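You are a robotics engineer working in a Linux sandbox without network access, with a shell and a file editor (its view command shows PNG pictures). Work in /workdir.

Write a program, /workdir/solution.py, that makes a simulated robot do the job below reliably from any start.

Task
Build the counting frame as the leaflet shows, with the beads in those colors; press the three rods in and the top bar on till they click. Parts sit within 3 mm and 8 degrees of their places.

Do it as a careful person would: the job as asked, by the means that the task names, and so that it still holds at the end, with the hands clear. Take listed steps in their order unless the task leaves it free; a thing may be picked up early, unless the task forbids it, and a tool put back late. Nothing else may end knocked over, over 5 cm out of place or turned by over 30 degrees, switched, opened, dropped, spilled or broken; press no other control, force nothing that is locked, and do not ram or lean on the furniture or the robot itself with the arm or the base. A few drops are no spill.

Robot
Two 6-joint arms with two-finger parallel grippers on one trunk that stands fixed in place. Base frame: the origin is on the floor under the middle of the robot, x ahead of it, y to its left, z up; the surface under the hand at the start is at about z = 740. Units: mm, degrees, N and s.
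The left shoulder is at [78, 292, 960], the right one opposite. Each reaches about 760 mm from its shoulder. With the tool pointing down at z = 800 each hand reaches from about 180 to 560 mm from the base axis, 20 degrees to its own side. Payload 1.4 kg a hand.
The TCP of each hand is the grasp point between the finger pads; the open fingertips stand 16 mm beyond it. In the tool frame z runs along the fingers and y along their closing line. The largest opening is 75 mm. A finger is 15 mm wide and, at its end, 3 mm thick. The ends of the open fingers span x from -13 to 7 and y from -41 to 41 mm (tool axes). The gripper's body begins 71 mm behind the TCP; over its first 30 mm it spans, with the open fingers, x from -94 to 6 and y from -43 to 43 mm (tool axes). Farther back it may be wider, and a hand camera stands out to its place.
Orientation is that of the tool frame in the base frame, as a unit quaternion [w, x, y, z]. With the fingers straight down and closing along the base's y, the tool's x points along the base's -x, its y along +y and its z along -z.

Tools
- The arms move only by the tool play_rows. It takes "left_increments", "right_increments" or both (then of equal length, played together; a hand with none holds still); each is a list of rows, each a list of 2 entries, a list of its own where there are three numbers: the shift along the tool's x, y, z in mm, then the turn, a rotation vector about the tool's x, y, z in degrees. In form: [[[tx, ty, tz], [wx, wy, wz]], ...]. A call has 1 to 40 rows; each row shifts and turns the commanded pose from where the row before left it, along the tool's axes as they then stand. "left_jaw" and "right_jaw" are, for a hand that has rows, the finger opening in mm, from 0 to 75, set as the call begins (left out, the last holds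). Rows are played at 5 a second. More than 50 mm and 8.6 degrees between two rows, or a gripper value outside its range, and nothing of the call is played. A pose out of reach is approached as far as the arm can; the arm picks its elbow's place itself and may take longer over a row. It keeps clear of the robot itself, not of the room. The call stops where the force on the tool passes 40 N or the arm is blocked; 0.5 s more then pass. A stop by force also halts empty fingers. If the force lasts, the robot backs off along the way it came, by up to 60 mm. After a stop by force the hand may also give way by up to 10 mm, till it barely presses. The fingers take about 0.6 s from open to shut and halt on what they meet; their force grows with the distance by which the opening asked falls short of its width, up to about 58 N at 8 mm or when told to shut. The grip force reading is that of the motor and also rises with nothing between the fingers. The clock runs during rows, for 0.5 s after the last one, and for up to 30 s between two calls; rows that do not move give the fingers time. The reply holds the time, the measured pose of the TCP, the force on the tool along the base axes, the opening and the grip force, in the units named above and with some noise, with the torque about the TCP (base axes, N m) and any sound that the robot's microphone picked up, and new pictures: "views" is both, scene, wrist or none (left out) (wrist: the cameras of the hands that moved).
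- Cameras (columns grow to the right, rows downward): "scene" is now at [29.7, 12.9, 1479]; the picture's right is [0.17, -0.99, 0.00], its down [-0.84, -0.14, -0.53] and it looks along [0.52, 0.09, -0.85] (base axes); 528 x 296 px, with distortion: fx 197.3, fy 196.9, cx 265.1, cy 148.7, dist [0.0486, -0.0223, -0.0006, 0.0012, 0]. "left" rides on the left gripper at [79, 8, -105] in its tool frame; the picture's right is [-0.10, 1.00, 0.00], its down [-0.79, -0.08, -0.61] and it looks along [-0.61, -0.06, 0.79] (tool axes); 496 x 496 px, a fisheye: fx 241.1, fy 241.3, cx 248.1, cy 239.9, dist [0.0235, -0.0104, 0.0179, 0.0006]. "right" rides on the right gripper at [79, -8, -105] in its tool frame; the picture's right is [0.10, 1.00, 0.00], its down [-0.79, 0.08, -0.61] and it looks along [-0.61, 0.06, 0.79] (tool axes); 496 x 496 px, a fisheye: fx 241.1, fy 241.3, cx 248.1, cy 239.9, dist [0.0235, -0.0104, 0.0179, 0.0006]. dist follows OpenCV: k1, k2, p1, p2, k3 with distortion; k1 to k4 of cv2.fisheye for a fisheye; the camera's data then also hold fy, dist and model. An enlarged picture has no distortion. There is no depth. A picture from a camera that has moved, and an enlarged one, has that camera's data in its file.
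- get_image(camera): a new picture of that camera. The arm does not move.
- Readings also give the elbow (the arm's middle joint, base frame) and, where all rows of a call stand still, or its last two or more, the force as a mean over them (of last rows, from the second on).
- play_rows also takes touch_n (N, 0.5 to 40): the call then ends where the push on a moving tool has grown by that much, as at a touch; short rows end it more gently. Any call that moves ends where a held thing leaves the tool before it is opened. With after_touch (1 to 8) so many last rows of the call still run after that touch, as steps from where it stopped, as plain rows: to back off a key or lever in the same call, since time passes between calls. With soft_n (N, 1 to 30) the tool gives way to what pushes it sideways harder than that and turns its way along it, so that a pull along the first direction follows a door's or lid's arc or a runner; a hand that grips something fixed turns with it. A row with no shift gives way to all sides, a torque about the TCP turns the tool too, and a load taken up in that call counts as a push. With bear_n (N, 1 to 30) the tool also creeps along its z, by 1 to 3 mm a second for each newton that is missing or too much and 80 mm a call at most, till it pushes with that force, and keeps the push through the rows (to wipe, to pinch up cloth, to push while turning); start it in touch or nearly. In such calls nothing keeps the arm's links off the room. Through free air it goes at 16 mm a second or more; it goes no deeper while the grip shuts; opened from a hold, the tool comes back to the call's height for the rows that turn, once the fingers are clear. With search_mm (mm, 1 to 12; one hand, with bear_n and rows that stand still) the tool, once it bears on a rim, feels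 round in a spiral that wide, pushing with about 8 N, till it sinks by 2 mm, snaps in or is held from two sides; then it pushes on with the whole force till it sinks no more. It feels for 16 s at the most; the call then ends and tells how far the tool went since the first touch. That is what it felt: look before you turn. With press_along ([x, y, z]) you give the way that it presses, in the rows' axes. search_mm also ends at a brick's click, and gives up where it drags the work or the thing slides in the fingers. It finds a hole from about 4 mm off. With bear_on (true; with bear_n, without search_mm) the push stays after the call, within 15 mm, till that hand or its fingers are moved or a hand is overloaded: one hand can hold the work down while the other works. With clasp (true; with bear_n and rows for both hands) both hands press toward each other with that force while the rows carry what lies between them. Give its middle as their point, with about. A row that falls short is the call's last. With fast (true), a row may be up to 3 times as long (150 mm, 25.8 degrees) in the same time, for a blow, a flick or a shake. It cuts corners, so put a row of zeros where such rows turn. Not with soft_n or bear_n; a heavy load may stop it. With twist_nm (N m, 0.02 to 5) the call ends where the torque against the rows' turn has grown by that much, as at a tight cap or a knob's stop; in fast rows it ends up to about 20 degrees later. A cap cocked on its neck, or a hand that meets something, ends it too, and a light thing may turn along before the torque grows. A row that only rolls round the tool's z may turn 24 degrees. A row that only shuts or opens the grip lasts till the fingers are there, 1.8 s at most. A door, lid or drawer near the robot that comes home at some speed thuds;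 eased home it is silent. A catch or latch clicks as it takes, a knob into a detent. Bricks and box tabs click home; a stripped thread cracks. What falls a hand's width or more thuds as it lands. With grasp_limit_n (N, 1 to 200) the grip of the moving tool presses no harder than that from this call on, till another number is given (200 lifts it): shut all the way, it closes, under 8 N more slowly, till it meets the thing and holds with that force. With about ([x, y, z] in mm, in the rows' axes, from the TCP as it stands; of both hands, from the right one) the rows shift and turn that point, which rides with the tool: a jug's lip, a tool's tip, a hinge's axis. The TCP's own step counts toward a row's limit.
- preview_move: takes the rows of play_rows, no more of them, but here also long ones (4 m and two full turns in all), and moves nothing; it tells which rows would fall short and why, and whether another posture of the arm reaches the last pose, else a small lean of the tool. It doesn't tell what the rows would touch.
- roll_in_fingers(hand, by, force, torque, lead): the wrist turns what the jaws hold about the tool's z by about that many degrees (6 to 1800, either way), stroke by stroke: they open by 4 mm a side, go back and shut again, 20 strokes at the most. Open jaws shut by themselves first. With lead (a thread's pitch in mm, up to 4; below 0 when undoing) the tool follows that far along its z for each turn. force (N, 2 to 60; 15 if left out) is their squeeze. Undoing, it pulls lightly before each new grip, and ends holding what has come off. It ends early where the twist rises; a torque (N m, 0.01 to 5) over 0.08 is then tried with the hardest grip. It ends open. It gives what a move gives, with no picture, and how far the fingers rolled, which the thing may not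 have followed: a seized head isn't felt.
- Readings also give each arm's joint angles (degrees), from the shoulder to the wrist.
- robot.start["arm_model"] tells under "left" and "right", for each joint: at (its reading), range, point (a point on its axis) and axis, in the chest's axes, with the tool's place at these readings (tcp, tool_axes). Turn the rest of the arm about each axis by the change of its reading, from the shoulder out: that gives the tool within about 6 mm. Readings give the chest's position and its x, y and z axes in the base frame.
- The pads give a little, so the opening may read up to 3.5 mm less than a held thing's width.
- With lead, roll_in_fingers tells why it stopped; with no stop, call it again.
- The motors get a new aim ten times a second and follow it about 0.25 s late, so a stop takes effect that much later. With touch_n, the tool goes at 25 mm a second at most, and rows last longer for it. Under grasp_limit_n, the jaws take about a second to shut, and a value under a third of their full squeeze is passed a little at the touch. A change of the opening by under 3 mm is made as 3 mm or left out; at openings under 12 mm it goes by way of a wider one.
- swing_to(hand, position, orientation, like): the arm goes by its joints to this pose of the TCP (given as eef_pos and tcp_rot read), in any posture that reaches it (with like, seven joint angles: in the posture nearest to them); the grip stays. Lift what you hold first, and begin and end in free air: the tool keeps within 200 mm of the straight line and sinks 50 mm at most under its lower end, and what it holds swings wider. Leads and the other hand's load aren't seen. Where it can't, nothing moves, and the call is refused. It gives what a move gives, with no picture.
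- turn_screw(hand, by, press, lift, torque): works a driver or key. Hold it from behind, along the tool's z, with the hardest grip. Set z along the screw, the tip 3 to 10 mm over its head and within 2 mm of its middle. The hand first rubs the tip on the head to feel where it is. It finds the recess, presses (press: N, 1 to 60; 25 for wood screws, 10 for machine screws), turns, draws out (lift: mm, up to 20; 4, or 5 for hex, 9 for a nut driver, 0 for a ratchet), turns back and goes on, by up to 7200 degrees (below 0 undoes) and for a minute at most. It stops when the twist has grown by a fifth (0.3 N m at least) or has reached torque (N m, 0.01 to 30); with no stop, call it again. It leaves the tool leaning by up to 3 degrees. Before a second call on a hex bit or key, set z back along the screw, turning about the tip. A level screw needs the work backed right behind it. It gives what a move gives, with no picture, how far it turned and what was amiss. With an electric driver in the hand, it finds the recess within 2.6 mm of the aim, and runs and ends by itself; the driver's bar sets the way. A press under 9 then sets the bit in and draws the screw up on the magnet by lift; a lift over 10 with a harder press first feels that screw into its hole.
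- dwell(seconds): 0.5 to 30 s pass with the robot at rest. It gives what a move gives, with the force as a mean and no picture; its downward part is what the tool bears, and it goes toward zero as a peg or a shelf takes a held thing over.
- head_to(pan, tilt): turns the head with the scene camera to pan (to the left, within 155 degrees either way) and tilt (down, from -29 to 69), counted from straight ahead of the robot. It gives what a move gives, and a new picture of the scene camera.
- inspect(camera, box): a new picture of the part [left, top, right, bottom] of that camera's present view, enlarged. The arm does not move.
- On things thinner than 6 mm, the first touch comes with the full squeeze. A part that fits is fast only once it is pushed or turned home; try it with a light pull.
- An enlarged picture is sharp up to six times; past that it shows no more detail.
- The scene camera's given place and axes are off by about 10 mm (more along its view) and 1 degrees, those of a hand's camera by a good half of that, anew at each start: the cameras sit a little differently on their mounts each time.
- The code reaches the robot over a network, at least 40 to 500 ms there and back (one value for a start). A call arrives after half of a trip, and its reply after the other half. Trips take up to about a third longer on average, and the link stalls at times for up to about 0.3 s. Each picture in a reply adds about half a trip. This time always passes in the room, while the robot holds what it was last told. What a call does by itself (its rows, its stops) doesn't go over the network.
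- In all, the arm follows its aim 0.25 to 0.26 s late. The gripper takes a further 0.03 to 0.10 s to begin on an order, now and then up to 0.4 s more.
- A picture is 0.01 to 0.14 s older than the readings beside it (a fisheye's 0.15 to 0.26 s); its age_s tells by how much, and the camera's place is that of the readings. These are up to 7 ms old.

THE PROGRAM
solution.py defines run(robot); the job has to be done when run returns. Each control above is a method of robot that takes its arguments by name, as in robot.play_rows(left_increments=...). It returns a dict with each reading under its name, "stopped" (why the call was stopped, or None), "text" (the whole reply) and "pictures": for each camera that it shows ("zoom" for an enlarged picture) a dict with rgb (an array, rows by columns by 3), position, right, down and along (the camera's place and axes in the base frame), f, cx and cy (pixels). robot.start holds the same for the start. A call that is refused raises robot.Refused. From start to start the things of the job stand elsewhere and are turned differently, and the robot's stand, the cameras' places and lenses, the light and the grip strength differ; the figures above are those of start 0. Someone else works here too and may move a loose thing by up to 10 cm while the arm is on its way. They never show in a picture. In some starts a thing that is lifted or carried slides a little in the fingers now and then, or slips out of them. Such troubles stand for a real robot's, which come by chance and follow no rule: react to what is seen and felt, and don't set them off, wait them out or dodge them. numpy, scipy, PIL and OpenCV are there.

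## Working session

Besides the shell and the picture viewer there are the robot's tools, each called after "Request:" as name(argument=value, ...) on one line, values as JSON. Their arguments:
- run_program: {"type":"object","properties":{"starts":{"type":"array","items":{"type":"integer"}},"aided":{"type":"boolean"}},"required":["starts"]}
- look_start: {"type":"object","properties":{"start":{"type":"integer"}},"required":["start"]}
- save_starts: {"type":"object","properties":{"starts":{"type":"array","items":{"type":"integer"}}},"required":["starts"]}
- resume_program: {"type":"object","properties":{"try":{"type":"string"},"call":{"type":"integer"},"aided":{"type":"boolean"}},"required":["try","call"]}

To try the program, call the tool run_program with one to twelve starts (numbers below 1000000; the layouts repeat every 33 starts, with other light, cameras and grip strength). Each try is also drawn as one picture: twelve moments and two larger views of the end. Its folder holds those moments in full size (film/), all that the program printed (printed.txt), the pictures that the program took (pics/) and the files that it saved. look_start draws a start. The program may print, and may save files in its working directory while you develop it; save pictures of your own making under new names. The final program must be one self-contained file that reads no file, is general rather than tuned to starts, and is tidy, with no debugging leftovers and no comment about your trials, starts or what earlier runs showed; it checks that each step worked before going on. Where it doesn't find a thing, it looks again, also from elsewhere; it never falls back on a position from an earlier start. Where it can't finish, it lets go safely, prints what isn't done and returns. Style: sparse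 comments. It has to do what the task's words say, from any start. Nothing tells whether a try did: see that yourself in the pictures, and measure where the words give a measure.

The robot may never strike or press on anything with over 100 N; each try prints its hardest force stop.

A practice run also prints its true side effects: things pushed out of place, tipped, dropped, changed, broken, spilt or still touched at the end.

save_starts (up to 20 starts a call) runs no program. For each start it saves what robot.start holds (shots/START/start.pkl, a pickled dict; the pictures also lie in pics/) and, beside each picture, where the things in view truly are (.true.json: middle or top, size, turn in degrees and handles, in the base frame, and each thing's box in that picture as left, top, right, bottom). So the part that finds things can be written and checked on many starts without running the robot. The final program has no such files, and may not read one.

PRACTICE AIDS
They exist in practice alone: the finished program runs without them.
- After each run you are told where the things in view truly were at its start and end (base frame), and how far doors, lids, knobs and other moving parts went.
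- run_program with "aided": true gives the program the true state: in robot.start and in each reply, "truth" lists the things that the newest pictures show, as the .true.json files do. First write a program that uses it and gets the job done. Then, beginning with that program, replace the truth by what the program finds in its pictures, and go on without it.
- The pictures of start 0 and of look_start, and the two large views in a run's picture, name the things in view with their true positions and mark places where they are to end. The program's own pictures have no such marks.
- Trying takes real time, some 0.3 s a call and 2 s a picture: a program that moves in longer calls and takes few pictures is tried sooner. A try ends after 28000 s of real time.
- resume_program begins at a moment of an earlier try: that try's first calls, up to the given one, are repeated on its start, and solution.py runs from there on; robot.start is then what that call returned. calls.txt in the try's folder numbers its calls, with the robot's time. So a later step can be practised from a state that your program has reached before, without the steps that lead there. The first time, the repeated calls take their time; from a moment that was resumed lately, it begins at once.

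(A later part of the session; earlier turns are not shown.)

```bash
cd /workdir && cat src/f_world.py
```

```text
# ---------------------------------------------------------------- what is where

BEADS = {"red": 4, "blue": 4, "green": 4, "yellow": 3}
BOXES = {"foot": ("tan", 200, 90, PLATE), "rack": ("brown", 124, 44, 20),
         "beam": ("white", 190, 28, 12), "bar": ("orange", 190, 32, 15), "rod": ("tan", ROD - FERRULE, 11, 6)}
FRESH = (40, 40, 0.4, 0.3, 0.3, 10)
TUMBLED = (40, 40, 4, 12, 12, 12)
FIXED = (0.01,) * 6
SET_DOWN = (4, 4, 0.4, 0.3, 0.3, 3)
LEAFLET_SLOPE = 0.45
SCENE = block((190, 800), (-580, 460), (TABLE,))


def half_height(kind):
    return HALF_HEIGHT["bead" if kind in BEADS else kind]


def lying(kind, x, y, yaw=0.0):
    if kind == "rod":
        return frame((x, y, TABLE + 6), spin(2, yaw) @ spin(1, 90))
    return flat(x, y, TABLE + half_height(kind), yaw)


def resting(kind, T, level=TABLE):
    return raised(T, level - carry(T, MODELS[kind].solids[0].points)[:, 2].min())


def heading_of(v):
    return np.degrees(np.arctan2(v[1], v[0]))


def seat_for(kind, column=1, level=0):
    z = {"rod": ROD_FOOT + ROD / 2, "beam": SHOULDER + 6, "yellow": SHOULDER + 20,
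         "bar": NECK + 8.5}.get(kind, PLATE + 8 + 16 * level)
    return frame(((column - 1) * PITCH, 0, z))


def slot(i):
    return frame(((i - 1) * RACK_PITCH, 0, RACK_FLOOR + ROD / 2))


class Thing:
    """A part with its pose in the base frame or in that of the hand or part that holds it."""

    def __init__(self, kind, belief):
        self.kind, self.belief, self.index = kind, belief, belief.add(np.ones(6))
        self.shape = "bead" if kind in BEADS else kind
        self.base = self.holder = self.last = None
        self.model, self.parts = MODELS.get(kind), []

    def put(self, T, spread=FIXED, holder=None):
        holders = [h for h in (self.holder, holder) if isinstance(h, Thing)]
        self.base, self.holder = T, holder
        if self.kind == "rod":
            self.model = MODELS["rod" if holder else "loose rod"]
        self.belief.forget(self.index, FIXED)
        if T is not None:
            self.loosen(spread)
        for h in holders:
            h.parts = [t for t in h.parts if t is not self] + [self] * (h is holder)
            h.model = joined([(h.kind, np.eye(4))] + [(t.kind, t.base) for t in h.parts])

    def lose(self):
        self.last = self.pose[:3, 3]
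        self.put(None)

    def loosen(self, spread):
        """Adds doubt: along the thing's own axes if it is held, else along those of the base."""
        R = np.kron(np.eye(2), np.eye(3) if self.holder else self.base[:3, :3])
        self.belief.P[np.ix_(self.index, self.index)] += R.T @ np.diag(np.square(spread)) @ R

    @property
    def own(self):
        return self.base @ step(self.belief.x[self.index])

    @property
    def pose(self):
        return self.holder.pose @ self.own if self.holder else self.own


class World:
    def __init__(self, robot):
        self.robot, self.belief = robot, Belief()
        self.head = Head(robot.start, self.belief)
        self.arms = [Arm(name, robot, self.belief) for name in HANDS]
        kinds = list(BOXES) + ["rod"] * 2 + [c for c, n in BEADS.items() for _ in range(n)]
        self.things = [Thing(kind, self.belief) for kind in kinds]
        self.foot, self.rack = self.things[:2]
        self.fingers = Thing("fingers", self.belief)
        for i, rod in enumerate(t for t in self.things if t.kind == "rod"):
            rod.put(slot(i), holder=self.rack)
        self.clutter, self.ground, self.hints, self.doubted = np.zeros((0, 4)), np.zeros((0, 2)), [], []

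    def placed(self, kind=None):
        """What is known to be on the table itself."""
        return [t for t in self.things
                if t.base is not None and not t.holder and kind in (None, t.kind)]

    def lost(self, kind=None):
        return [t for t in self.things if t.base is None and kind in (None, t.kind)]

    def balls(self, *without):
        return np.vstack([t.model.balls_at(t.pose) for t in self.placed() if t not in without]
                         + [self.clutter])

    # ------------------------------------------------------------ looking

    def photo(self, eye, box=None):
        if box is None:
            data = self.robot.get_image(camera=eye.name)["pictures"][eye.name]
        else:
            data = self.robot.inspect(camera=eye.name, box=[int(v) for v in box])["pictures"]["zoom"]
        return self.placed_picture(eye, Picture(data, eye.grey))

    def placed_picture(self, eye, pic):
        pic.pose = eye.camera(pic.read, self.belief.x[eye.index])
        return pic

    def relation(self, eye, pic, thing):
        """A thing's pose in the camera's frame, and how that changes with the unknowns."""
        index, n = np.r_[eye.index, thing.index], len(eye.index)

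        def seen(x):
            camera = eye.mount(x[:n]) if thing.holder is eye else eye.camera(pic.read, x[:n])
            return inv(camera) @ thing.base @ step(x[n:])

        x = self.belief.x[index]
        T = seen(x)
        J = [step_of(inv(T) @ seen(x + 0.01 * e)) / 0.01 for e in np.eye(len(x))]
        return T, np.transpose(J), index

    def screens(self, eye, pic, thing, T):
        """The solids that may hide a thing that lies at T in the camera's frame."""
        camera = self.placed_picture(eye, pic).pose
        groups = [(t.model.solids, inv(t.pose) @ camera, 0.8)
                  for t in self.placed() + [eye.held] if t and t is not thing]
        if eye is not self.head and thing is not self.fingers:
            groups.append((hand_solids(eye.name, round(eye.gap))[:7], eye.mount(self.belief.x[eye.index]), 0.8))
        aim, near = carry(T, thing.model.centre), []
        wide = np.arcsin(min(1.0, (thing.model.radius + 10) / norm(aim)))
        for solids, to_solid, margin in groups:
            for solid in solids:
                c = carry(inv(to_solid), solid.centre)
                apart = np.arccos(np.clip(unit(c) @ unit(aim), -1, 1))
                if (apart < wide + np.arcsin(min(1.0, solid.radius / norm(c)))
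                        and norm(c) - solid.radius < norm(aim) + thing.model.radius):
                    near.append((solid, to_solid, margin))
        return near

    def sight(self, eye, pics, thing, least=0.5, gate=40.0):
        """Fits a thing where it is believed to be and, if it is there, learns from that."""
        T, J, index = self.relation(eye, pics[0], thing)
        S = J @ self.belief.P[np.ix_(index, index)] @ J.T
        doubt = np.sqrt(np.diag(S))
        lever = 0 if thing.kind in BEADS else np.radians(norm(doubt[3:])) * thing.model.radius / 2
        reach = np.clip(2.5 * np.hypot(doubt[:3].max(), lever), 4, 14)
        cover = 4 * S + np.diag([0.5, 0.5, 0.5, 0.1, 0.1, 0.1])
        fit = Fit(pics, thing.model, T, cover, self.screens(eye, pics[0], thing, T), reach)
        if fit.share < least or fit.count < 12:
            return None
        W, r = fit.finding([0.2 + norm(T[:3, 3]) / 1000] * 3 + [1.0 if thing.kind in BEADS else 0.2] * 3)
        if self.belief.surprise(index, W @ J, r) > gate:
            return None
        self.belief.update(index, W @ J, r)
        return fit

    def sight_fingers(self, arm, pics):
        self.fingers.model = finger_model(arm.gap)
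        self.fingers.put(np.eye(4), (0.3, 0.3, 0.3, 0.1, 0.1, 0.1), arm)
        return self.sight(arm, pics, self.fingers, 0.4)

    def hidden(self, eye, pic, thing):
        T = self.relation(eye, pic, thing)[0]
        free, shown = (len(visible_edges(pic, thing.model, T, screens)[0])
                       for screens in ((), self.screens(eye, pic, thing, T)))
        return shown <= 0.6 * free

    def shows_seated(self, arm, pics, kind, seat):
        """Whether a part of this kind is at this seat of the frame; None if that can't be seen."""
        camera = self.placed_picture(arm, pics[0]).pose
        T = inv(camera) @ self.foot.pose @ seat
        others = joined([("foot", np.eye(4))] + [(t.kind, t.base) for t in self.foot.parts
                                                 if not np.allclose(t.base, seat)])
        screens = [(solid, inv(self.foot.pose) @ camera, 0.3) for solid in others.solids]
        screens += [(solid, arm.mount(self.belief.x[arm.index]), 0.8)
                    for solid in hand_solids(arm.name, round(arm.gap))[:7]]
        if kind not in BEADS:
            fit = Fit(pics, MODELS[kind], T, np.diag(np.square([0.7, 0.7, 5, 1, 2, 0.5])), screens, 7)
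            off = step_of(inv(T) @ fit.pose)
            if fit.share < .75 or abs(off[2]) + 1.4 * abs(off[4]) > 2: note(f"seat {fit.share:.2f}/{fit.count}", off[[2, 4]]) #dbg
            return fit.share > 0.5 and abs(off[2]) + 1.4 * abs(off[4]) < 3.5 if fit.count or fit.share else None
        toward = unit(inv(T)[:3, 3] * (1, 1, 0))
        P = carry(T, [17 * spin(2, a) @ toward + z * UP for a in (-10, 0, 10) for z in (-2, 0, 2)])
        for solid, to_solid, margin in screens:
            P = P[~solid.hides(to_solid[:3, 3], carry(to_solid, P), margin)] if len(P) else P
        uv = pics[-1].pixels(P)
        uv = uv[pics[-1].shows(uv)]
        if len(uv) >= 5 and likeness(pics[-1].sample(uv[None]), kind).mean() < .8: note(f"seat {likeness(pics[-1].sample(uv[None]), kind).mean():.2f}") #dbg
        return likeness(pics[-1].sample(uv[None]), kind).mean() > 0.45 if len(uv) >= 5 else None

    def in_view(self, pic, within=330):
        """The things that a picture shows, nearest first."""
        centres = [(carry(inv(pic.pose) @ t.pose, t.model.centre), t) for t in self.placed()]
        return [t for c, t in sorted(centres, key=lambda pair: norm(pair[0]))
                if 0 < c[2] and norm(c) < within and pic.shows(pic.pixels(c), 30)]

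    def get_bearings(self, arm, pic):
        """Puts a rough idea of the camera's place right by the pattern of the beads."""
        view, pairs = TopView([self.placed_picture(arm, pic)]), []
        beads = [t for t in self.in_view(pic, 480) if t.kind in BEADS]
        spots = {c: view.discs(c) for c in BEADS}
        index, n = np.concatenate([arm.index] + [t.index for t in beads]), len(arm.index)
        for k, bead in enumerate(beads):
            T, J, _ = self.relation(arm, pic, bead)
            across = aligning(UP, unit(T[:3, 3]))[:, :2].T
            H = np.zeros((2, len(index)))
            H[:, :n], H[:, n + 6 * k:n + 6 * k + 6] = np.split(across @ T[:3, :3] @ J[:3] / 3, [n], 1)
            for spot in spots[bead.kind]:
                ray = unit(carry(inv(pic.pose), spot[:3, 3]))
                pairs.append((k, H, across @ ray * norm(T[:3, 3]) / 3))
        if not pairs:
            return 0
        owner, H, r = (np.array(x) for x in zip(*pairs))
        P, best = self.belief.P[np.ix_(index, index)], (0, [])
        for first in range(len(pairs)):
            x, C, taken, score, i = np.zeros(len(index)), P, [], 0.0, first
            while True:
                S = H @ C @ H.transpose(0, 2, 1) + np.eye(2)
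                miss = r - H @ x
                far = np.sum(miss * np.linalg.solve(S, miss[..., None])[..., 0], 1)
                far[np.isin(owner, owner[taken])] = np.inf
                i = far.argmin() if taken else i
                if far[i] > 12:
                    break
                K = C @ H[i].T @ np.linalg.inv(S[i])
                x, C = x + K @ miss[i], C - K @ H[i] @ C
                taken, score = taken + [i], score + 12 - far[i]
            best = max(best, (score, taken))
        if len(best[1]) >= 3:
            self.belief.update(index, np.vstack(H[best[1]]), np.concatenate(r[best[1]]))
        return len(best[1])

    # ------------------------------------------------------------ finding

    def try_at(self, eye, pics, thing, T, spread):
        guess = inv(self.placed_picture(eye, pics[0]).pose) @ T
        tilt = max(2, spread[3])
        cover = np.diag(np.square([8, 8, 8, tilt + 2 * (thing.kind == "rod"), tilt, 4]))
        return Fit(pics, thing.model, guess, cover, self.screens(eye, pics[0], thing, guess), 9)

    def places_for(self, kind, view):
        if kind in BEADS:
            return view.discs(kind)
        colour, length, width, top = BOXES[kind]
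        places = [lying(kind, x, y, yaw + half) for x, y, yaw in view.oblongs(colour, length, width, TABLE + top)
                  for half in ((0,) if kind in ("beam", "bar") else (0, 180))]
        if kind != "rod":
            return places
        return ([T @ frame(-UP * z) for T in places for z in (0, 10)]
                + [rack.pose @ slot(i) for rack in self.placed("rack") for i in range(3)])

    def tumbles(self, kind, T, eye):
        """Other ways than flat at T in which a fallen part could lie, on the same line of sight."""
        if kind in BEADS:
            leans = [(lean, way) for lean in (35, 65) for way in range(0, 360, 60)]
            leans += [(90, way) for way in range(0, 180, 30)]
            ways = [(resting(kind, frame(T[:3, 3], spin(2, way) @ spin(1, lean))), TUMBLED) for lean, way in leans]
        else:
            ways = [(raised(T, z), TUMBLED) for z in (5, 13)]
        ways += [(raised(T, z), FRESH) for z in (12, 17, PLATE)]
        return [(shifted(W, (eye - T[:3, 3]) * (1, 1, 0) * (W - T)[2, 3] / (eye[2] - T[2, 3])), spread)
                for W, spread in ways]

    def is_taken(self, T):
        return any(solid.distance(carry(inv(t.pose), T[:3, 3])) < (8 if t.kind in BEADS else 2)
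                   for t in self.placed() for solid in t.model.solids)

    def candidates(self, eye, pics, view, kind):
        """Poses that a lost part may have, best first, with their spread, match, and whether it is sure."""
        lasts = [t.last for t in self.lost(kind) if t.last is not None]
        found = []
        for place in self.places_for(kind, view):
            far = min([norm(place[:2, 3] - p[:2]) for p in lasts], default=0)
            doubted = eye is self.head and any(norm(place[:2, 3] - p[:2]) < 25 for p in self.doubted)
            ways = [(place, FRESH)]
            if lasts and far < 300 and eye is not self.head and kind not in ("foot", "rack"):
                ways += self.tumbles(kind, place, pics[0].pose[:3, 3])
            for T, spread in ways:
                fit = self.try_at(eye, pics, self.lost(kind)[0], T, spread)
                share = fit.share - (T is not place) * (0.06 + abs((pics[0].pose @ fit.pose - T)[2, 3]) / 200)
                sure = (share > 0.74 and fit.count >= (18 if kind in BEADS else 40) and not doubted
                        and (kind != "rod" or lean_of(T) < 20 or shows_ferrule(pics, fit.pose)))
                if share > 0.4:
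                    found.append((T, spread, share * fit.count**0.3 - max(0, far - 120) / 500, sure))
        return sorted(found, key=lambda candidate: -candidate[2])

    def find(self, eye, pics):
        """Looks anywhere on the table for the things that have no known place."""
        view = TopView([self.placed_picture(eye, pic) for pic in pics])
        for kind in filter(self.lost, [*BOXES, *BEADS]):
            self.placed_picture(eye, pics[0])
            for T, spread, match, sure in self.candidates(eye, pics, view, kind):
                if self.is_taken(T) or not self.lost(kind):
                    continue
                thing = min(self.lost(kind), key=lambda t: 200 if t.last is None else norm(t.last[:2] - T[:2, 3]))
                if sure:
                    thing.put(T, spread)
                    if self.sight(eye, pics, thing, 0.6):
                        if thing.last is not None: note("found", kind, thing.pose[:3, 3].round(), round(lean_of(thing.pose))) #dbg
                        continue
                    thing.put(None)
                if eye is self.head and all(norm(T[:3, 3] - hint[2]) > 30 for hint in self.hints):
                    self.hints.append((match, kind, T[:3, 3]))

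    def doubt(self, thing):
        """Gives up a thing's place; only a hand's camera may find a part there again."""
        thing.lose()
        self.doubted.append(thing.last)

    def scene_pictures(self):
        whole = self.photo(self.head)
        uv = whole.project(SCENE)
        low, high = np.maximum(uv.min(0), 0), np.minimum(uv.max(0), whole.size)
        size = (high - low) / (3, 2)
        corners = [low + size * (i, j) for i in range(3) for j in range(2)]
        return whole, [self.photo(self.head, np.r_[np.maximum(c - 3, 0), np.minimum(c + size + 3, whole.size)])
                       for c in corners]

    def map_clutter(self, whole):
        """Fills with balls all that the scene camera can't tell from standing on the table."""
        rgb = self.placed_picture(self.head, whole).rgb
        grid = block(np.arange(150, 900, 8), np.arange(-620, 621, 8), (TABLE,)).reshape(94, -1, 3)

        def at(image, z):
            uv = whole.project(grid + UP * z).astype(np.float32)
            return cv2.remap(image.astype(np.float32), uv, None, cv2.INTER_NEAREST)

        rgb = rgb / np.median(at(rgb, 0)[25:60, 45:110], (0, 1))
        s, v = cv2.cvtColor(rgb, cv2.COLOR_RGB2HSV)[..., 1], rgb[..., 0]
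        odd = ((s > 0.36) | (v < 0.4) | (v > 1.2)).astype(np.uint8)
        for thing in self.placed():
            for solid in thing.model.solids:
                outline = cv2.convexHull(whole.project(carry(thing.pose, solid.points)).round().astype(np.int32))
                cv2.fillConvexPoly(odd, outline, 0)
                cv2.polylines(odd, [outline], True, 0, 4)
        bare = at((s < 0.33) & (v > 0.7) & (v < 1.2), 0) > 0
        odd = cv2.morphologyEx(odd, cv2.MORPH_CLOSE, np.ones((5, 5), np.uint8))
        odd = cv2.morphologyEx(odd, cv2.MORPH_OPEN, np.ones((2, 2), np.uint8))
        layers = np.arange(4, 330, 12)
        filled = np.logical_and.accumulate([at(odd, z) > 0 for z in layers]) & (np.cumsum(bare, 0) >= 4)
        leaflet = cv2.dilate(filled[17].astype(np.uint8), np.ones((15, 5), np.uint8))
        balls = []
        for z, here, above in zip(layers, filled, filled[1:]):
            inside = cv2.erode(here.astype(np.uint8), np.ones((3, 3), np.uint8)) > 0
            skin = here & ~(inside & above | (z > 40) & (np.cumsum(here, 0) > 6))
            balls.append(grid[skin] + UP * z + np.outer(leaflet[skin], (LEAFLET_SLOPE * z, 0, 0)))
        P = np.vstack(balls)
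        self.clutter = np.c_[P, np.full(len(P), 6.0)]
        if len(self.placed()) > 10 and not len(self.ground):
            hull = ConvexHull(np.vstack([t.model.balls_at(t.pose)[:, :2] for t in self.placed()])).equations
            self.ground = grid[(grid[..., :2] @ hull[:, :2].T + hull[:, 2]).max(-1) < 0][:, :2]
```

```bash
cd /workdir && cat src/e_arm.py src/d_models.py; cat drop.py dev.py
```

```text
# ---------------------------------------------------------------- arms

DOWN = np.diag([-1.0, 1.0, -1.0])
UPPER, FORE, KINK = 264.0, np.hypot(245, 60), np.degrees(np.arctan2(60, 245))
LIMITS = np.array([[-148, 173], [-88, 118], [2, 155], [-88, 88], [2, 178], [-118, 118]], float)
FRICTION = np.array([[0.25, 0.17, 0.15, 0.36, 0.36, 0.33], [0, 0.068, 0.08, 0.23, 0.16, 0]])
BACKLASH = np.array([0.19, 0.08, 0.05, 0.06, 0.08, 0.12])
STIFFNESS = np.radians([80, 80, 80, 10, 10, 10])
GIVE = 0.6  # mm by which the readings sink for each newton that the tool bears

# an arm's unknowns: joint offsets, sag under its weight, seat of its base and camera, and the rest
OFFSETS, SAG, BASE, MOUNT, REST = (slice(i, i + 6) for i in range(0, 30, 6))
WOBBLE = np.array([0.7, 0.7, 0.7, 0.18, 0.18, 0.18])
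ERROR_MEAN = np.r_[0, 0.4, 0.4, 0, 0, 0, 0, 0.05, -0.06, 0.6, 1.5, 0, 0, 0, -2, 0, -1.1, 0, np.zeros(12)]
ERROR_SPREAD = np.r_[1.5, 0.6, 0.8, 3.5, 2.5, 3, 0.01, 0.04, 0.1, 0.25, 0.5, 0.01,
                     18, 7, 5, 0.3, 0.4, 1.8, 4, 4, 8, 0.5, 0.5, 0.5, WOBBLE]
MOST_MISREAD = 9.0


class Trouble(Exception):
    """A step did not go as it should."""


def chain(hand, q):
    """The tool's pose, and the shoulder, elbow and two wrist points."""
    s = SIDE[hand]
    R = spin(2, -s * q[0])
    points = [np.array([60, 300 * s, 960]) + R[:, 0] * 20]
    for angle, link in ((q[1], (0, 0, UPPER)), (q[2] - 90, (245, 0, 60)), (q[3] - 90, (0, 0, -74))):
        R = R @ spin(1, angle)
        points.append(points[-1] + R @ link)
    R = R @ spin(0, s * (q[4] - 90)) @ spin(2, s * q[5])
    return frame(points[-1] + R @ (-44, 0, -166.3), R @ DOWN), points


def solve(hand, T):
    """Joint angles for a pose, and the reach to spare (below zero where there is none)."""
    s = SIDE[hand]
    w = T[:3, 3] - 166.3 * T[:3, 2] - 44 * T[:3, 0] - (60, 300 * s, 960)
    yaw = np.degrees(np.arctan2(w[1], w[0]))
    M = spin(2, -yaw) @ T[:3, :3] @ DOWN
    pitch = np.arctan2(M[0, 2], M[2, 2])
    r, z = np.hypot(w[0], w[1]) - 20 + 74 * np.sin(pitch), w[2] + 74 * np.cos(pitch)
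    span = np.hypot(r, z)
    d = np.clip(span, 30, UPPER + FORE - 1e-6)
    lift = np.degrees(np.arctan2(r, z) - np.arccos((UPPER**2 + d * d - FORE**2) / (2 * UPPER * d)))
    bend = 180 + KINK - np.degrees(np.arccos((UPPER**2 + FORE**2 - d * d) / (2 * UPPER * FORE)))
    q = np.array([-s * yaw, lift, bend, np.degrees(pitch) - lift - bend + 180,
                  90 - s * np.degrees(np.arcsin(np.clip(M[1, 2], -1, 1))),
                  s * np.degrees(np.arctan2(M[1, 0], M[1, 1]))])
    room = min((q - LIMITS[:, 0]).min(), (LIMITS[:, 1] - q).min())
    return q, min(UPPER + FORE - span, 4 * (room - 3))


def mechanics(hand, q, about=(0, 0, 0)):
    """A point of the tool, its motion for a degree of each joint, and the torques of the arm's weight."""
    T, p = chain(hand, q)
    s, point = SIDE[hand], carry(T, about)
    out = spin(2, -s * q[0])
    axes = np.array([-s * UP, *[out[:, 1]] * 3, s * out @ spin(1, q[1:4].sum() - 180)[:, 0], -s * T[:3, 2]])
    levers = np.cross(axes, point - np.array([(60, 300 * s, 960), *p, p[3]]))
    masses = np.array([1.1, 0.95, 0.4, 0.9])[:, None] * 9.81e-3
    centres = np.array(p[1:] + [carry(T, (-44, 0, -130))])
    pitching = [((centres[i:] - p[i]) * masses[i:]).sum(0) @ out[:, 0] for i in range(3)]
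    rolling = -s * masses[3, 0] * ((centres[3] - p[3]) @ out[:, 1])
    return point, np.hstack([np.radians(levers), axes]).T, np.array([0, *pitching, rolling, 0])


def misreading(hand, q, x):
    """How far the joints truly stand from their readings."""
    point, J, weight = mechanics(hand, q)
    shift, twist = np.split(x[BASE], 2)
    motion = np.r_[shift + np.cross(np.radians(twist), point - (60, 300 * SIDE[hand], 960)), twist]
    seated = np.linalg.solve(J.T @ J + 1e-4 * np.eye(6), J.T @ motion)
    return x[OFFSETS] + x[SAG] * weight + seated / max(1, np.abs(seated).max() / MOST_MISREAD)


def bending(hand, q, force, about):
    """How far past q the joints must aim for a point of the tool to push with this force."""
    return np.degrees(mechanics(hand, q, about)[1][:3].T @ force) / 1000 / STIFFNESS


def tool_turn(yaw, tilt):
    """Fingers down and closing level, leaning by tilt toward the heading yaw."""
    return spin(2, yaw) @ spin(1, -tilt) @ DOWN


def pose_read(reply, hand):
    w, x, y, z = reply[hand + "_tcp_rot"]
    return frame(reply[hand + "_eef_pos"], Rotation.from_quat([x, y, z, w]).as_matrix())


class Belief:
    """One Gaussian over the errors of arms and cameras and the places of things."""

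    def __init__(self):
        self.x, self.P = np.zeros(0), np.zeros((0, 0))

    def add(self, spread):
        n, k = len(self.x), len(spread)
        self.x, self.P = np.r_[self.x, np.zeros(k)], np.pad(self.P, (0, k))
        index = np.arange(n, n + k)
        self.forget(index, spread)
        return index

    def forget(self, index, spread, keep=0.0):
        self.x[index] *= keep
        self.P[index] *= keep
        self.P[:, index] *= keep
        self.P[index, index] += (1 - keep**2) * np.square(spread)

    def surprise(self, index, J, r):
        S = J @ self.P[np.ix_(index, index)] @ J.T + np.eye(len(r))
        return r @ np.linalg.solve(S, r)

    def update(self, index, J, r):
        """Takes in that J times the change of x[index] is r, with unit noise."""
        PJ = self.P[:, index] @ J.T
        K = PJ @ np.linalg.inv(J @ PJ[index] + np.eye(len(r)))
        self.x += K @ r
        self.P -= K @ PJ.T
        self.P = (self.P + self.P.T) / 2


class Head:
    name, held = "scene", None

    def __init__(self, start, belief):
        self.belief, self.index = belief, belief.add([7, 7, 14, 0.8, 0.8, 0.8])
        self.grey = grey_of(start["pictures"]["scene"]["rgb"])

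    def camera(self, read, x):
        return read @ step(x)


class Arm:
    """One arm. Its poses are true ones: the readings put right by what the camera has shown."""

    def __init__(self, name, robot, belief):
        self.name, self.robot, self.belief = name, robot, belief
        self.index = belief.add(ERROR_SPREAD)
        belief.x[self.index] = ERROR_MEAN
        self.expect_true_ahead()
        data = robot.start["pictures"][name]
        self.grey = grey_of(data["rgb"])
        self.nominal = inv(pose_read(robot.start, name)) @ Picture(data, self.grey).read
        self.command = self.q = solve(name, pose_read(robot.start, name))[0]
        self.held = self.goal = self.strain = self.way_out = None
        self.clicks = self.tries = 0
        self.lag, self.slack, self.trail = np.zeros(6), np.zeros(6), []
        self.take_in(robot.start)

    def expect_true_ahead(self):
        """The readings of the TCP are nearly true straight ahead of the shoulder."""
        for reach, z in ((300, 800), (440, 880)):
            T = frame((reach, 300 * SIDE[self.name], z), DOWN)
            q, x = solve(self.name, T)[0], self.belief.x[self.index]
            J = [(self.tool(q, x + 0.01 * e) - self.tool(q, x))[:3, 3] / 0.01 for e in np.eye(len(x))]
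            self.belief.update(self.index, np.transpose(J) / 2, (T - self.tool(q, x))[:3, 3] / 2)

    def take_in(self, reply):
        """Takes the readings, less the backlash that the way here has taken up."""
        q = solve(self.name, pose_read(reply, self.name))[0]
        trail = np.array([self.q + self.slack] + (self.trail or [q]))
        trail += np.outer(np.linspace(0, 1, len(trail)), q - trail[-1])
        for change in np.diff(trail, axis=0):
            self.slack = np.clip(self.slack + change, -BACKLASH, BACKLASH)
        self.belief.forget(self.index[REST], WOBBLE, np.exp(-norm(q - self.slack - self.q) / 25))
        self.q, self.reply, self.trail = q - self.slack, reply, []
        self.gap = max(reply[self.name + "_gripper_width"], 0.0)

    def tool(self, q, x):
        return chain(self.name, q + misreading(self.name, q, x))[0] @ step(x[REST])

    def camera(self, read, x):
        q = solve(self.name, read @ inv(self.nominal))[0] - self.slack
        return self.tool(q, x) @ self.mount(x)

    def mount(self, x):
        return self.nominal @ step(x[MOUNT])

    @property
    def pose(self):
        return self.tool(self.q, self.belief.x[self.index])

    def joints(self, T, rounds=4):
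        """The readings at which the tool truly is at T, and the reach to spare."""
        x = self.belief.x[self.index]
        true, spare = solve(self.name, T @ inv(step(x[REST])))
        q = true
        for _ in range(rounds if spare > -10 else 0):
            q = true - misreading(self.name, np.maximum(q, (-180, -180, KINK + 4, -180, 4, -180)), x)
        return q, min(spare, 4 * min((q - LIMITS[:, 0]).min() - 2, (LIMITS[:, 1] - q).min() - 2),
                      spare + 4 * min(min(q[2], true[2]) - KINK - 8, 0))

    def band(self, q):
        """How far the command leads each joint as it moves."""
        return BACKLASH + FRICTION[0] + FRICTION[1] * np.abs(mechanics(self.name, q)[2])

    def rows_through(self, qs, bends=None):
        """Rows through these readings, each led by the lag that friction will cause."""
        if self.strain is None:
            self.goal = self.q
        last, rows = chain(self.name, self.command)[0], []
        for i, q in enumerate(qs):
            band = self.band(q)
            self.lag = np.clip(self.lag + 4 * (q - self.goal), -band, band)
            self.goal, self.strain = q, None if bends is None else bends[i]
            self.command = q + self.lag + (0 if bends is None else bends[i])
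            self.trail.append(q)
            aim = chain(self.name, self.command)[0]
            size = step_of(inv(last) @ aim)
            n = int(max(norm(size[:3]) / 48, norm(size[3:]) / 8.3)) + 1
            for T in [between(last, aim, (k + 1) / n) for k in range(n)]:
                v = step_of(inv(last) @ T)
                rows.append([v[:3].tolist(), v[3:].tolist()])
                last = T
        return rows

    def go(self, qs, jaw=None):
        """Moves through these readings; what it misses by corrects the idea of the commanded pose."""
        self.play(self.rows_through(qs), jaw)
        short = (self.goal - self.q) * (np.abs(self.lag) > self.band(self.goal) - 0.02)
        size = norm(mechanics(self.name, self.q)[1][:3] @ short)
        self.command = self.command - 0.35 * short / max(1, size / 5)

    def press(self, stages, about=(0, 0, 0)):
        """Goes through stages of pose, force at a point of the tool, and rows to get there."""
        q = self.q if self.strain is None else self.goal
        bend, qs, bends = np.zeros(6) if self.strain is None else self.strain, [], []
        for T, force, rows in stages:
            q1 = self.joints(T)[0]
            bend1 = bending(self.name, q1, np.array(force, float), about)
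            qs += list(np.linspace(q, q1, rows + 1)[1:])
            bends += list(np.linspace(bend, bend1, rows + 1)[1:])
            q, bend = q1, bend1
        self.play(self.rows_through(qs, bends))

    def play(self, rows, jaw=None):
        options = {} if jaw is None else {self.name + "_jaw": float(np.clip(jaw, 0, 75))}
        for i in range(0, len(rows), 40):
            reply = self.robot.play_rows(**{self.name + "_increments": rows[i:i + 40]}, **options)
            self.clicks += any(sound in str(reply.get("heard")) for sound in ("click", "snap"))
            why = reply["stopped"] or next((v for key, v in reply.items() if "out of reach" in key), None)
            if why:
                self.trail = []
                self.take_in(reply)
                self.command, self.lag, self.strain = self.q, np.zeros(6), None
                raise Trouble(f"the {self.name} arm stopped: {why}")
        self.take_in(reply)

    def wait(self, rows=3, jaw=None):
        self.play([[[0, 0, 0], [0, 0, 0]]] * rows, jaw)

    def line(self, T, pace=12.0):
        """Goes straight to T by so many mm a row."""
        start = self.pose
        size = step_of(inv(start) @ T)
        n = int(max(norm(size[:3]) / pace, norm(size[3:]) / 4)) + 1
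        self.go([self.joints(between(start, T, s))[0] for s in [*np.arange(1, n) / n, 1 - 0.25 / n, 1]])

    def bearing(self):
        """The upward force on the tool, as a mean at rest."""
        self.wait(4)
        return self.reply[self.name + "_force"][2]

    def grips(self, thing):
        return -4.5 < self.gap - WIDTH[thing.shape] < 2.5

    def miss(self, T, about=(0, 0, 0)):
        return carry(T, about) - carry(self.pose, about)


# ---------------------------------------------------------------- the kit and the gripper

PLATE, SHOULDER, NECK, POST_TOP = 24.0, 101.0, 140.0, 152.0
PITCH, POST_X, DOT_Y = 42.0, 80.0, -31.0
ROD, FERRULE, ROD_FOOT = 140.0, 15.0, 9.0
RACK_PITCH, RACK_FLOOR, RACK_TOP = 44.0, 3.5, 26.0
COLUMNS = ("red", "blue", "green")
HALF_HEIGHT = {"bead": 8.0, "beam": 6.0, "bar": 8.5, "rod": ROD / 2, "foot": 0.0, "rack": 0.0}


class Model:
    """Edges to see it by, solids that hide things, and balls that fill it."""

    def __init__(self, edges, solids, balls=(), blur=0.25):
        self.edges, self.solids, self.blur = edges, [Solid(s) for s in solids], blur
        self.balls = np.vstack(balls) if len(balls) else np.zeros((0, 4))
        points = np.vstack([e.points for e in edges])
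        self.centre = (points.min(0) + points.max(0)) / 2
        self.radius = norm(points - self.centre, axis=1).max()

    def balls_at(self, T):
        return np.c_[carry(T, self.balls[:, :3]), self.balls[:, 3]]


def joined(parts):
    """One model of several, each given by its kind and its pose."""
    edges, solids, balls = [], [], []
    for kind, T in parts:
        edges += [e.moved(T, len(solids)) for e in MODELS[kind].edges]
        solids += [carry(T, s.points) for s in MODELS[kind].solids]
        balls.append(MODELS[kind].balls_at(T))
    return Model(edges, solids, balls)


def balls_in(low, high, r=5.0):
    spans = [np.linspace(a + r, b - r, int(np.ceil((b - a - 2 * r) / 9)) + 1)
             for a, b in zip(low, high)]
    P = block(spans[0], spans[1], spans[2][-1:])
    return np.c_[P, np.full(len(P), r + 0.5)]


def balls_up(x, z0, z1, r):
    z = np.linspace(z0 + r, z1 - r, int((z1 - z0) / 6))
    return np.c_[np.full(len(z), x), np.zeros(len(z)), z, np.full(len(z), r + 0.5)]


def bead_model(colour):
    arc = np.linspace(0, np.pi / 2, 5)
    profile = [(12 + 5 * np.sin(a), s * (3 + 5 * np.cos(a))) for s in (-1, 1) for a in arc]
    edges = [Edge(lathe(profile, n=48), colour)]
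    edges += [Edge(circle(6.5, s * 6.7), colour, facing=s * UP, hole=True) for s in (-1, 1)]
    solid = lathe([(14, -8), (17, -4), (17, 4), (14, 8)], n=12)
    return Model(edges, [solid], [np.c_[circle(9, 0, n=8), np.full(8, 8.5)]])


def rod_model(wood="tan", metal="brass", blur=0.25):
    h = ROD / 2
    profile, joint = [(6, -h), (6, h - 4), (3.5, h)], FERRULE - h
    edges = [Edge(lathe(profile), wood, heights=(joint + 1, h + 1), dense=1.5),
             Edge(lathe([(6, -h), (6, joint)]), metal, heights=(-h - 1, joint - 0.5), dense=2)]
    return Model(edges, [lathe(profile, n=8)], [balls_up(0, -h, h, 6)], blur)


def beam_model():
    edges = []
    for s in (-1, 1):
        edges.append(Edge(oblong(95, 14, 6 * s), "white", facing=s * UP, dense=2))
        for x, r in ((-POST_X, 8.5), (-PITCH, 6.5), (0, 6.5), (PITCH, 6.5), (POST_X, 8.5)):
            edges.append(Edge(circle(r, 6 * s, x), "white", facing=s * UP, hole=True))
    return Model(edges, [block((-95, 95), (-14, 14), (-6, 6))],
                 [balls_in((-95, -14, -6), (95, 14, 6))])


def bar_model():
    body = block((-95, 95), (-14, 14), (-8.5, 8.5))
    return Model([Edge(body, "orange", dense=2.5)], [body],
                 [balls_in((-95, -14, -8.5), (95, 14, 8.5))])


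def rack_model():
    body = block((-62, 62), (-18, 18), (0, RACK_TOP))
    return Model([Edge(body, "brown", dense=2)], [body],
                 [balls_in((-62, -18, 0), (62, 18, RACK_TOP))])


def foot_model():
    edges = [Edge(block((-100, 100), (-45, 45), (9, PLATE)), "tan", dense=2)]
    solids = [block((-100, 100), (-45, 45), (0, PLATE))]
    balls = [balls_in((-100, -45, 0), (100, 45, PLATE))]
    for x in (-POST_X, POST_X):
        for r, z0, z1 in ((10, PLATE, SHOULDER), (8, SHOULDER, NECK), (5, NECK, POST_TOP)):
            profile = [(r, z0), (r, z1 - 1), (r - 1, z1)]
            span = (z0 + (1 if z0 > PLATE else -1), z1 + (1 if z1 == POST_TOP else -2))
            edges.append(Edge(lathe(profile, x), "brown", len(solids), heights=span))
            solids.append(lathe(profile[:2], x, n=10))
            balls.append(balls_up(x, z0 - r, z1 + r / 3, r))
    for i, colour in enumerate(COLUMNS):
        x = (i - 1) * PITCH
        edges.append(Edge(circle(6.25, PLATE, x), "tan", facing=UP, hole=True))
        edges.append(Edge(circle(6.8, PLATE, x, DOT_Y), colour, facing=UP))
    return Model(edges, solids, balls)


def finger_parts(gap):
    """Tip, middle and root of both fingers; a section is z, least x, inner y and thickness."""
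    sections = [(16, -4.1, 0, 2.8), (-8, -24.3, 0.5, 7.7), (-45, -57.4, 4.5, 21.8), (-63, -94, 3, 27)]
    corners = [np.array([[x, y, z], [7.8, 0, z], [7.8, t, z], [x, y + 2.5, z]])
               for z, x, y, t in sections]
    return [(np.vstack(corners[i:i + 2]) + [0, gap / 2, 0]) * [1, s, 1]
            for s in (-1, 1) for i in range(3)]


def finger_model(gap):
    spans = [(-7, 30), (-44, -9), None] * 2
    return Model([Edge(p, "black", heights=s, dense=2)
                  for p, s in zip(finger_parts(gap), spans) if s], [])


@functools.cache
def hand_solids(hand, gap):
    """Fingers, palm, motor and wrist, and last the camera's stalk and the camera."""
    wide = max(44, gap / 2 + 27)
    camera = frame((86, 8 * SIDE[hand], -115), spin(1, -38))
    return [Solid(p) for p in finger_parts(gap) + [
        block((-94, 8), (-wide, wide), (-63, -76)),
        block((-94, 6), (-44, 44), (-76, -96)),
        lathe([(33, -96), (33, -200)], -44, n=10),
        block((-20, 80), (-9, 9), (-109, -121)),
        carry(camera, block((-13, 13), (-13, 13), (-13, 13)))]]


MODELS = {"rod": rod_model(), "beam": beam_model(), "bar": bar_model(), "rack": rack_model(),
          "foot": foot_model(), "loose rod": rod_model("warm", "warm", 0.8),
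          **{c: bead_model(c) for c in COLUMNS + ("yellow",)}}




class Dropper:
    """dev only: lets go of parts on their way"""
    def __init__(s,robot):
        s.r=robot;s.start=robot.start;s.Refused=robot.Refused;key=round(sum(robot.start['left_eef_pos']))
        s.rng=np.random.default_rng(key+SEED);s.on=not any(abs(key-k)<1 for k in SPARED);s.count={h:99 for h in HANDS}
        s.cmd={h:pose_read(robot.start,h) for h in HANDS}
    def __getattr__(s,n): return getattr(s.r,n)
    def rows(s,h,rows,**k):
        r=s.r.play_rows(**{h+'_increments':rows},**k)
        for a,b in rows: s.cmd[h]=s.cmd[h]@step(np.r_[a,b])
        if r['stopped'] or any('out of reach' in x for x in r): s.cmd[h]=pose_read(r,h)
        s.gap=r[h+'_gripper_width'];return r
    def play_rows(s,**k):
        h='left' if 'left_increments' in k else 'right';rows=k.pop(h+'_increments')
        if h+'_jaw' in k: s.count[h]=0 if k[h+'_jaw']==0 else 99
        else: s.count[h]+=1
        if s.on and s.count[h]==2 and s.gap>8 and len(rows)>4 and s.rng.random()<(RATE[0] if s.gap>30 else RATE[1]):
            r=s.rows(h,rows[:s.rng.integers(1,min(len(rows),9))]);Z=[[[0,0,0],[0,0,0]]]
            s.rows(h,Z*2,**{h+'_jaw':s.gap+8});r=s.rows(h,Z*3,**{h+'_jaw':0})
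            v=step_of(inv(s.cmd[h])@pose_read(r,h));r=dict(s.rows(h,[[v[:3].tolist(),v[3:].tolist()]]))
            r['stopped']='let go at '+str(np.round(r[h+'_eef_pos']));return r
        return s.rows(h,rows,**k)
def wrapped(robot): return Dropper(robot)
SEED=0;RATE=(.2,.35);SPARED=(1545,1354,1349,1422)


import pickle,time,traceback
np.set_printoptions(precision=0,suppress=True,linewidth=200)
TRIES=5
def note(*a): print(*a,end=' ')
def extra(r): return [l for l in r['text'].split('\n') if l and not l.startswith(('left','right','chest','head','t:','stop','heard: snap'))] or ''
class Log:
    def __init__(s,robot): s.r=robot;s.n=0;s.start=robot.start;s.Refused=robot.Refused;s.log=[('start',{},{k:v for k,v in robot.start.items() if k!='pictures'})]
    def __getattr__(s,n):
        def f(**k):
            r=getattr(s.r,n)(**k);s.log.append((n,k,{a:b for a,b in r.items() if a!='pictures'}))
            s.n+=n in('get_image','inspect')
            if n=='play_rows' and extra(r): note('<'+' '.join(extra(r)).replace('heard: ','')+'>')
            return r
        return f
run0=run
def wrapped(robot): return robot
def run(robot):
    L=Log(wrapped(robot));t=time.time()
    try: run0(L)
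    finally: pickle.dump(L.log,open('log.pkl','wb'))
```

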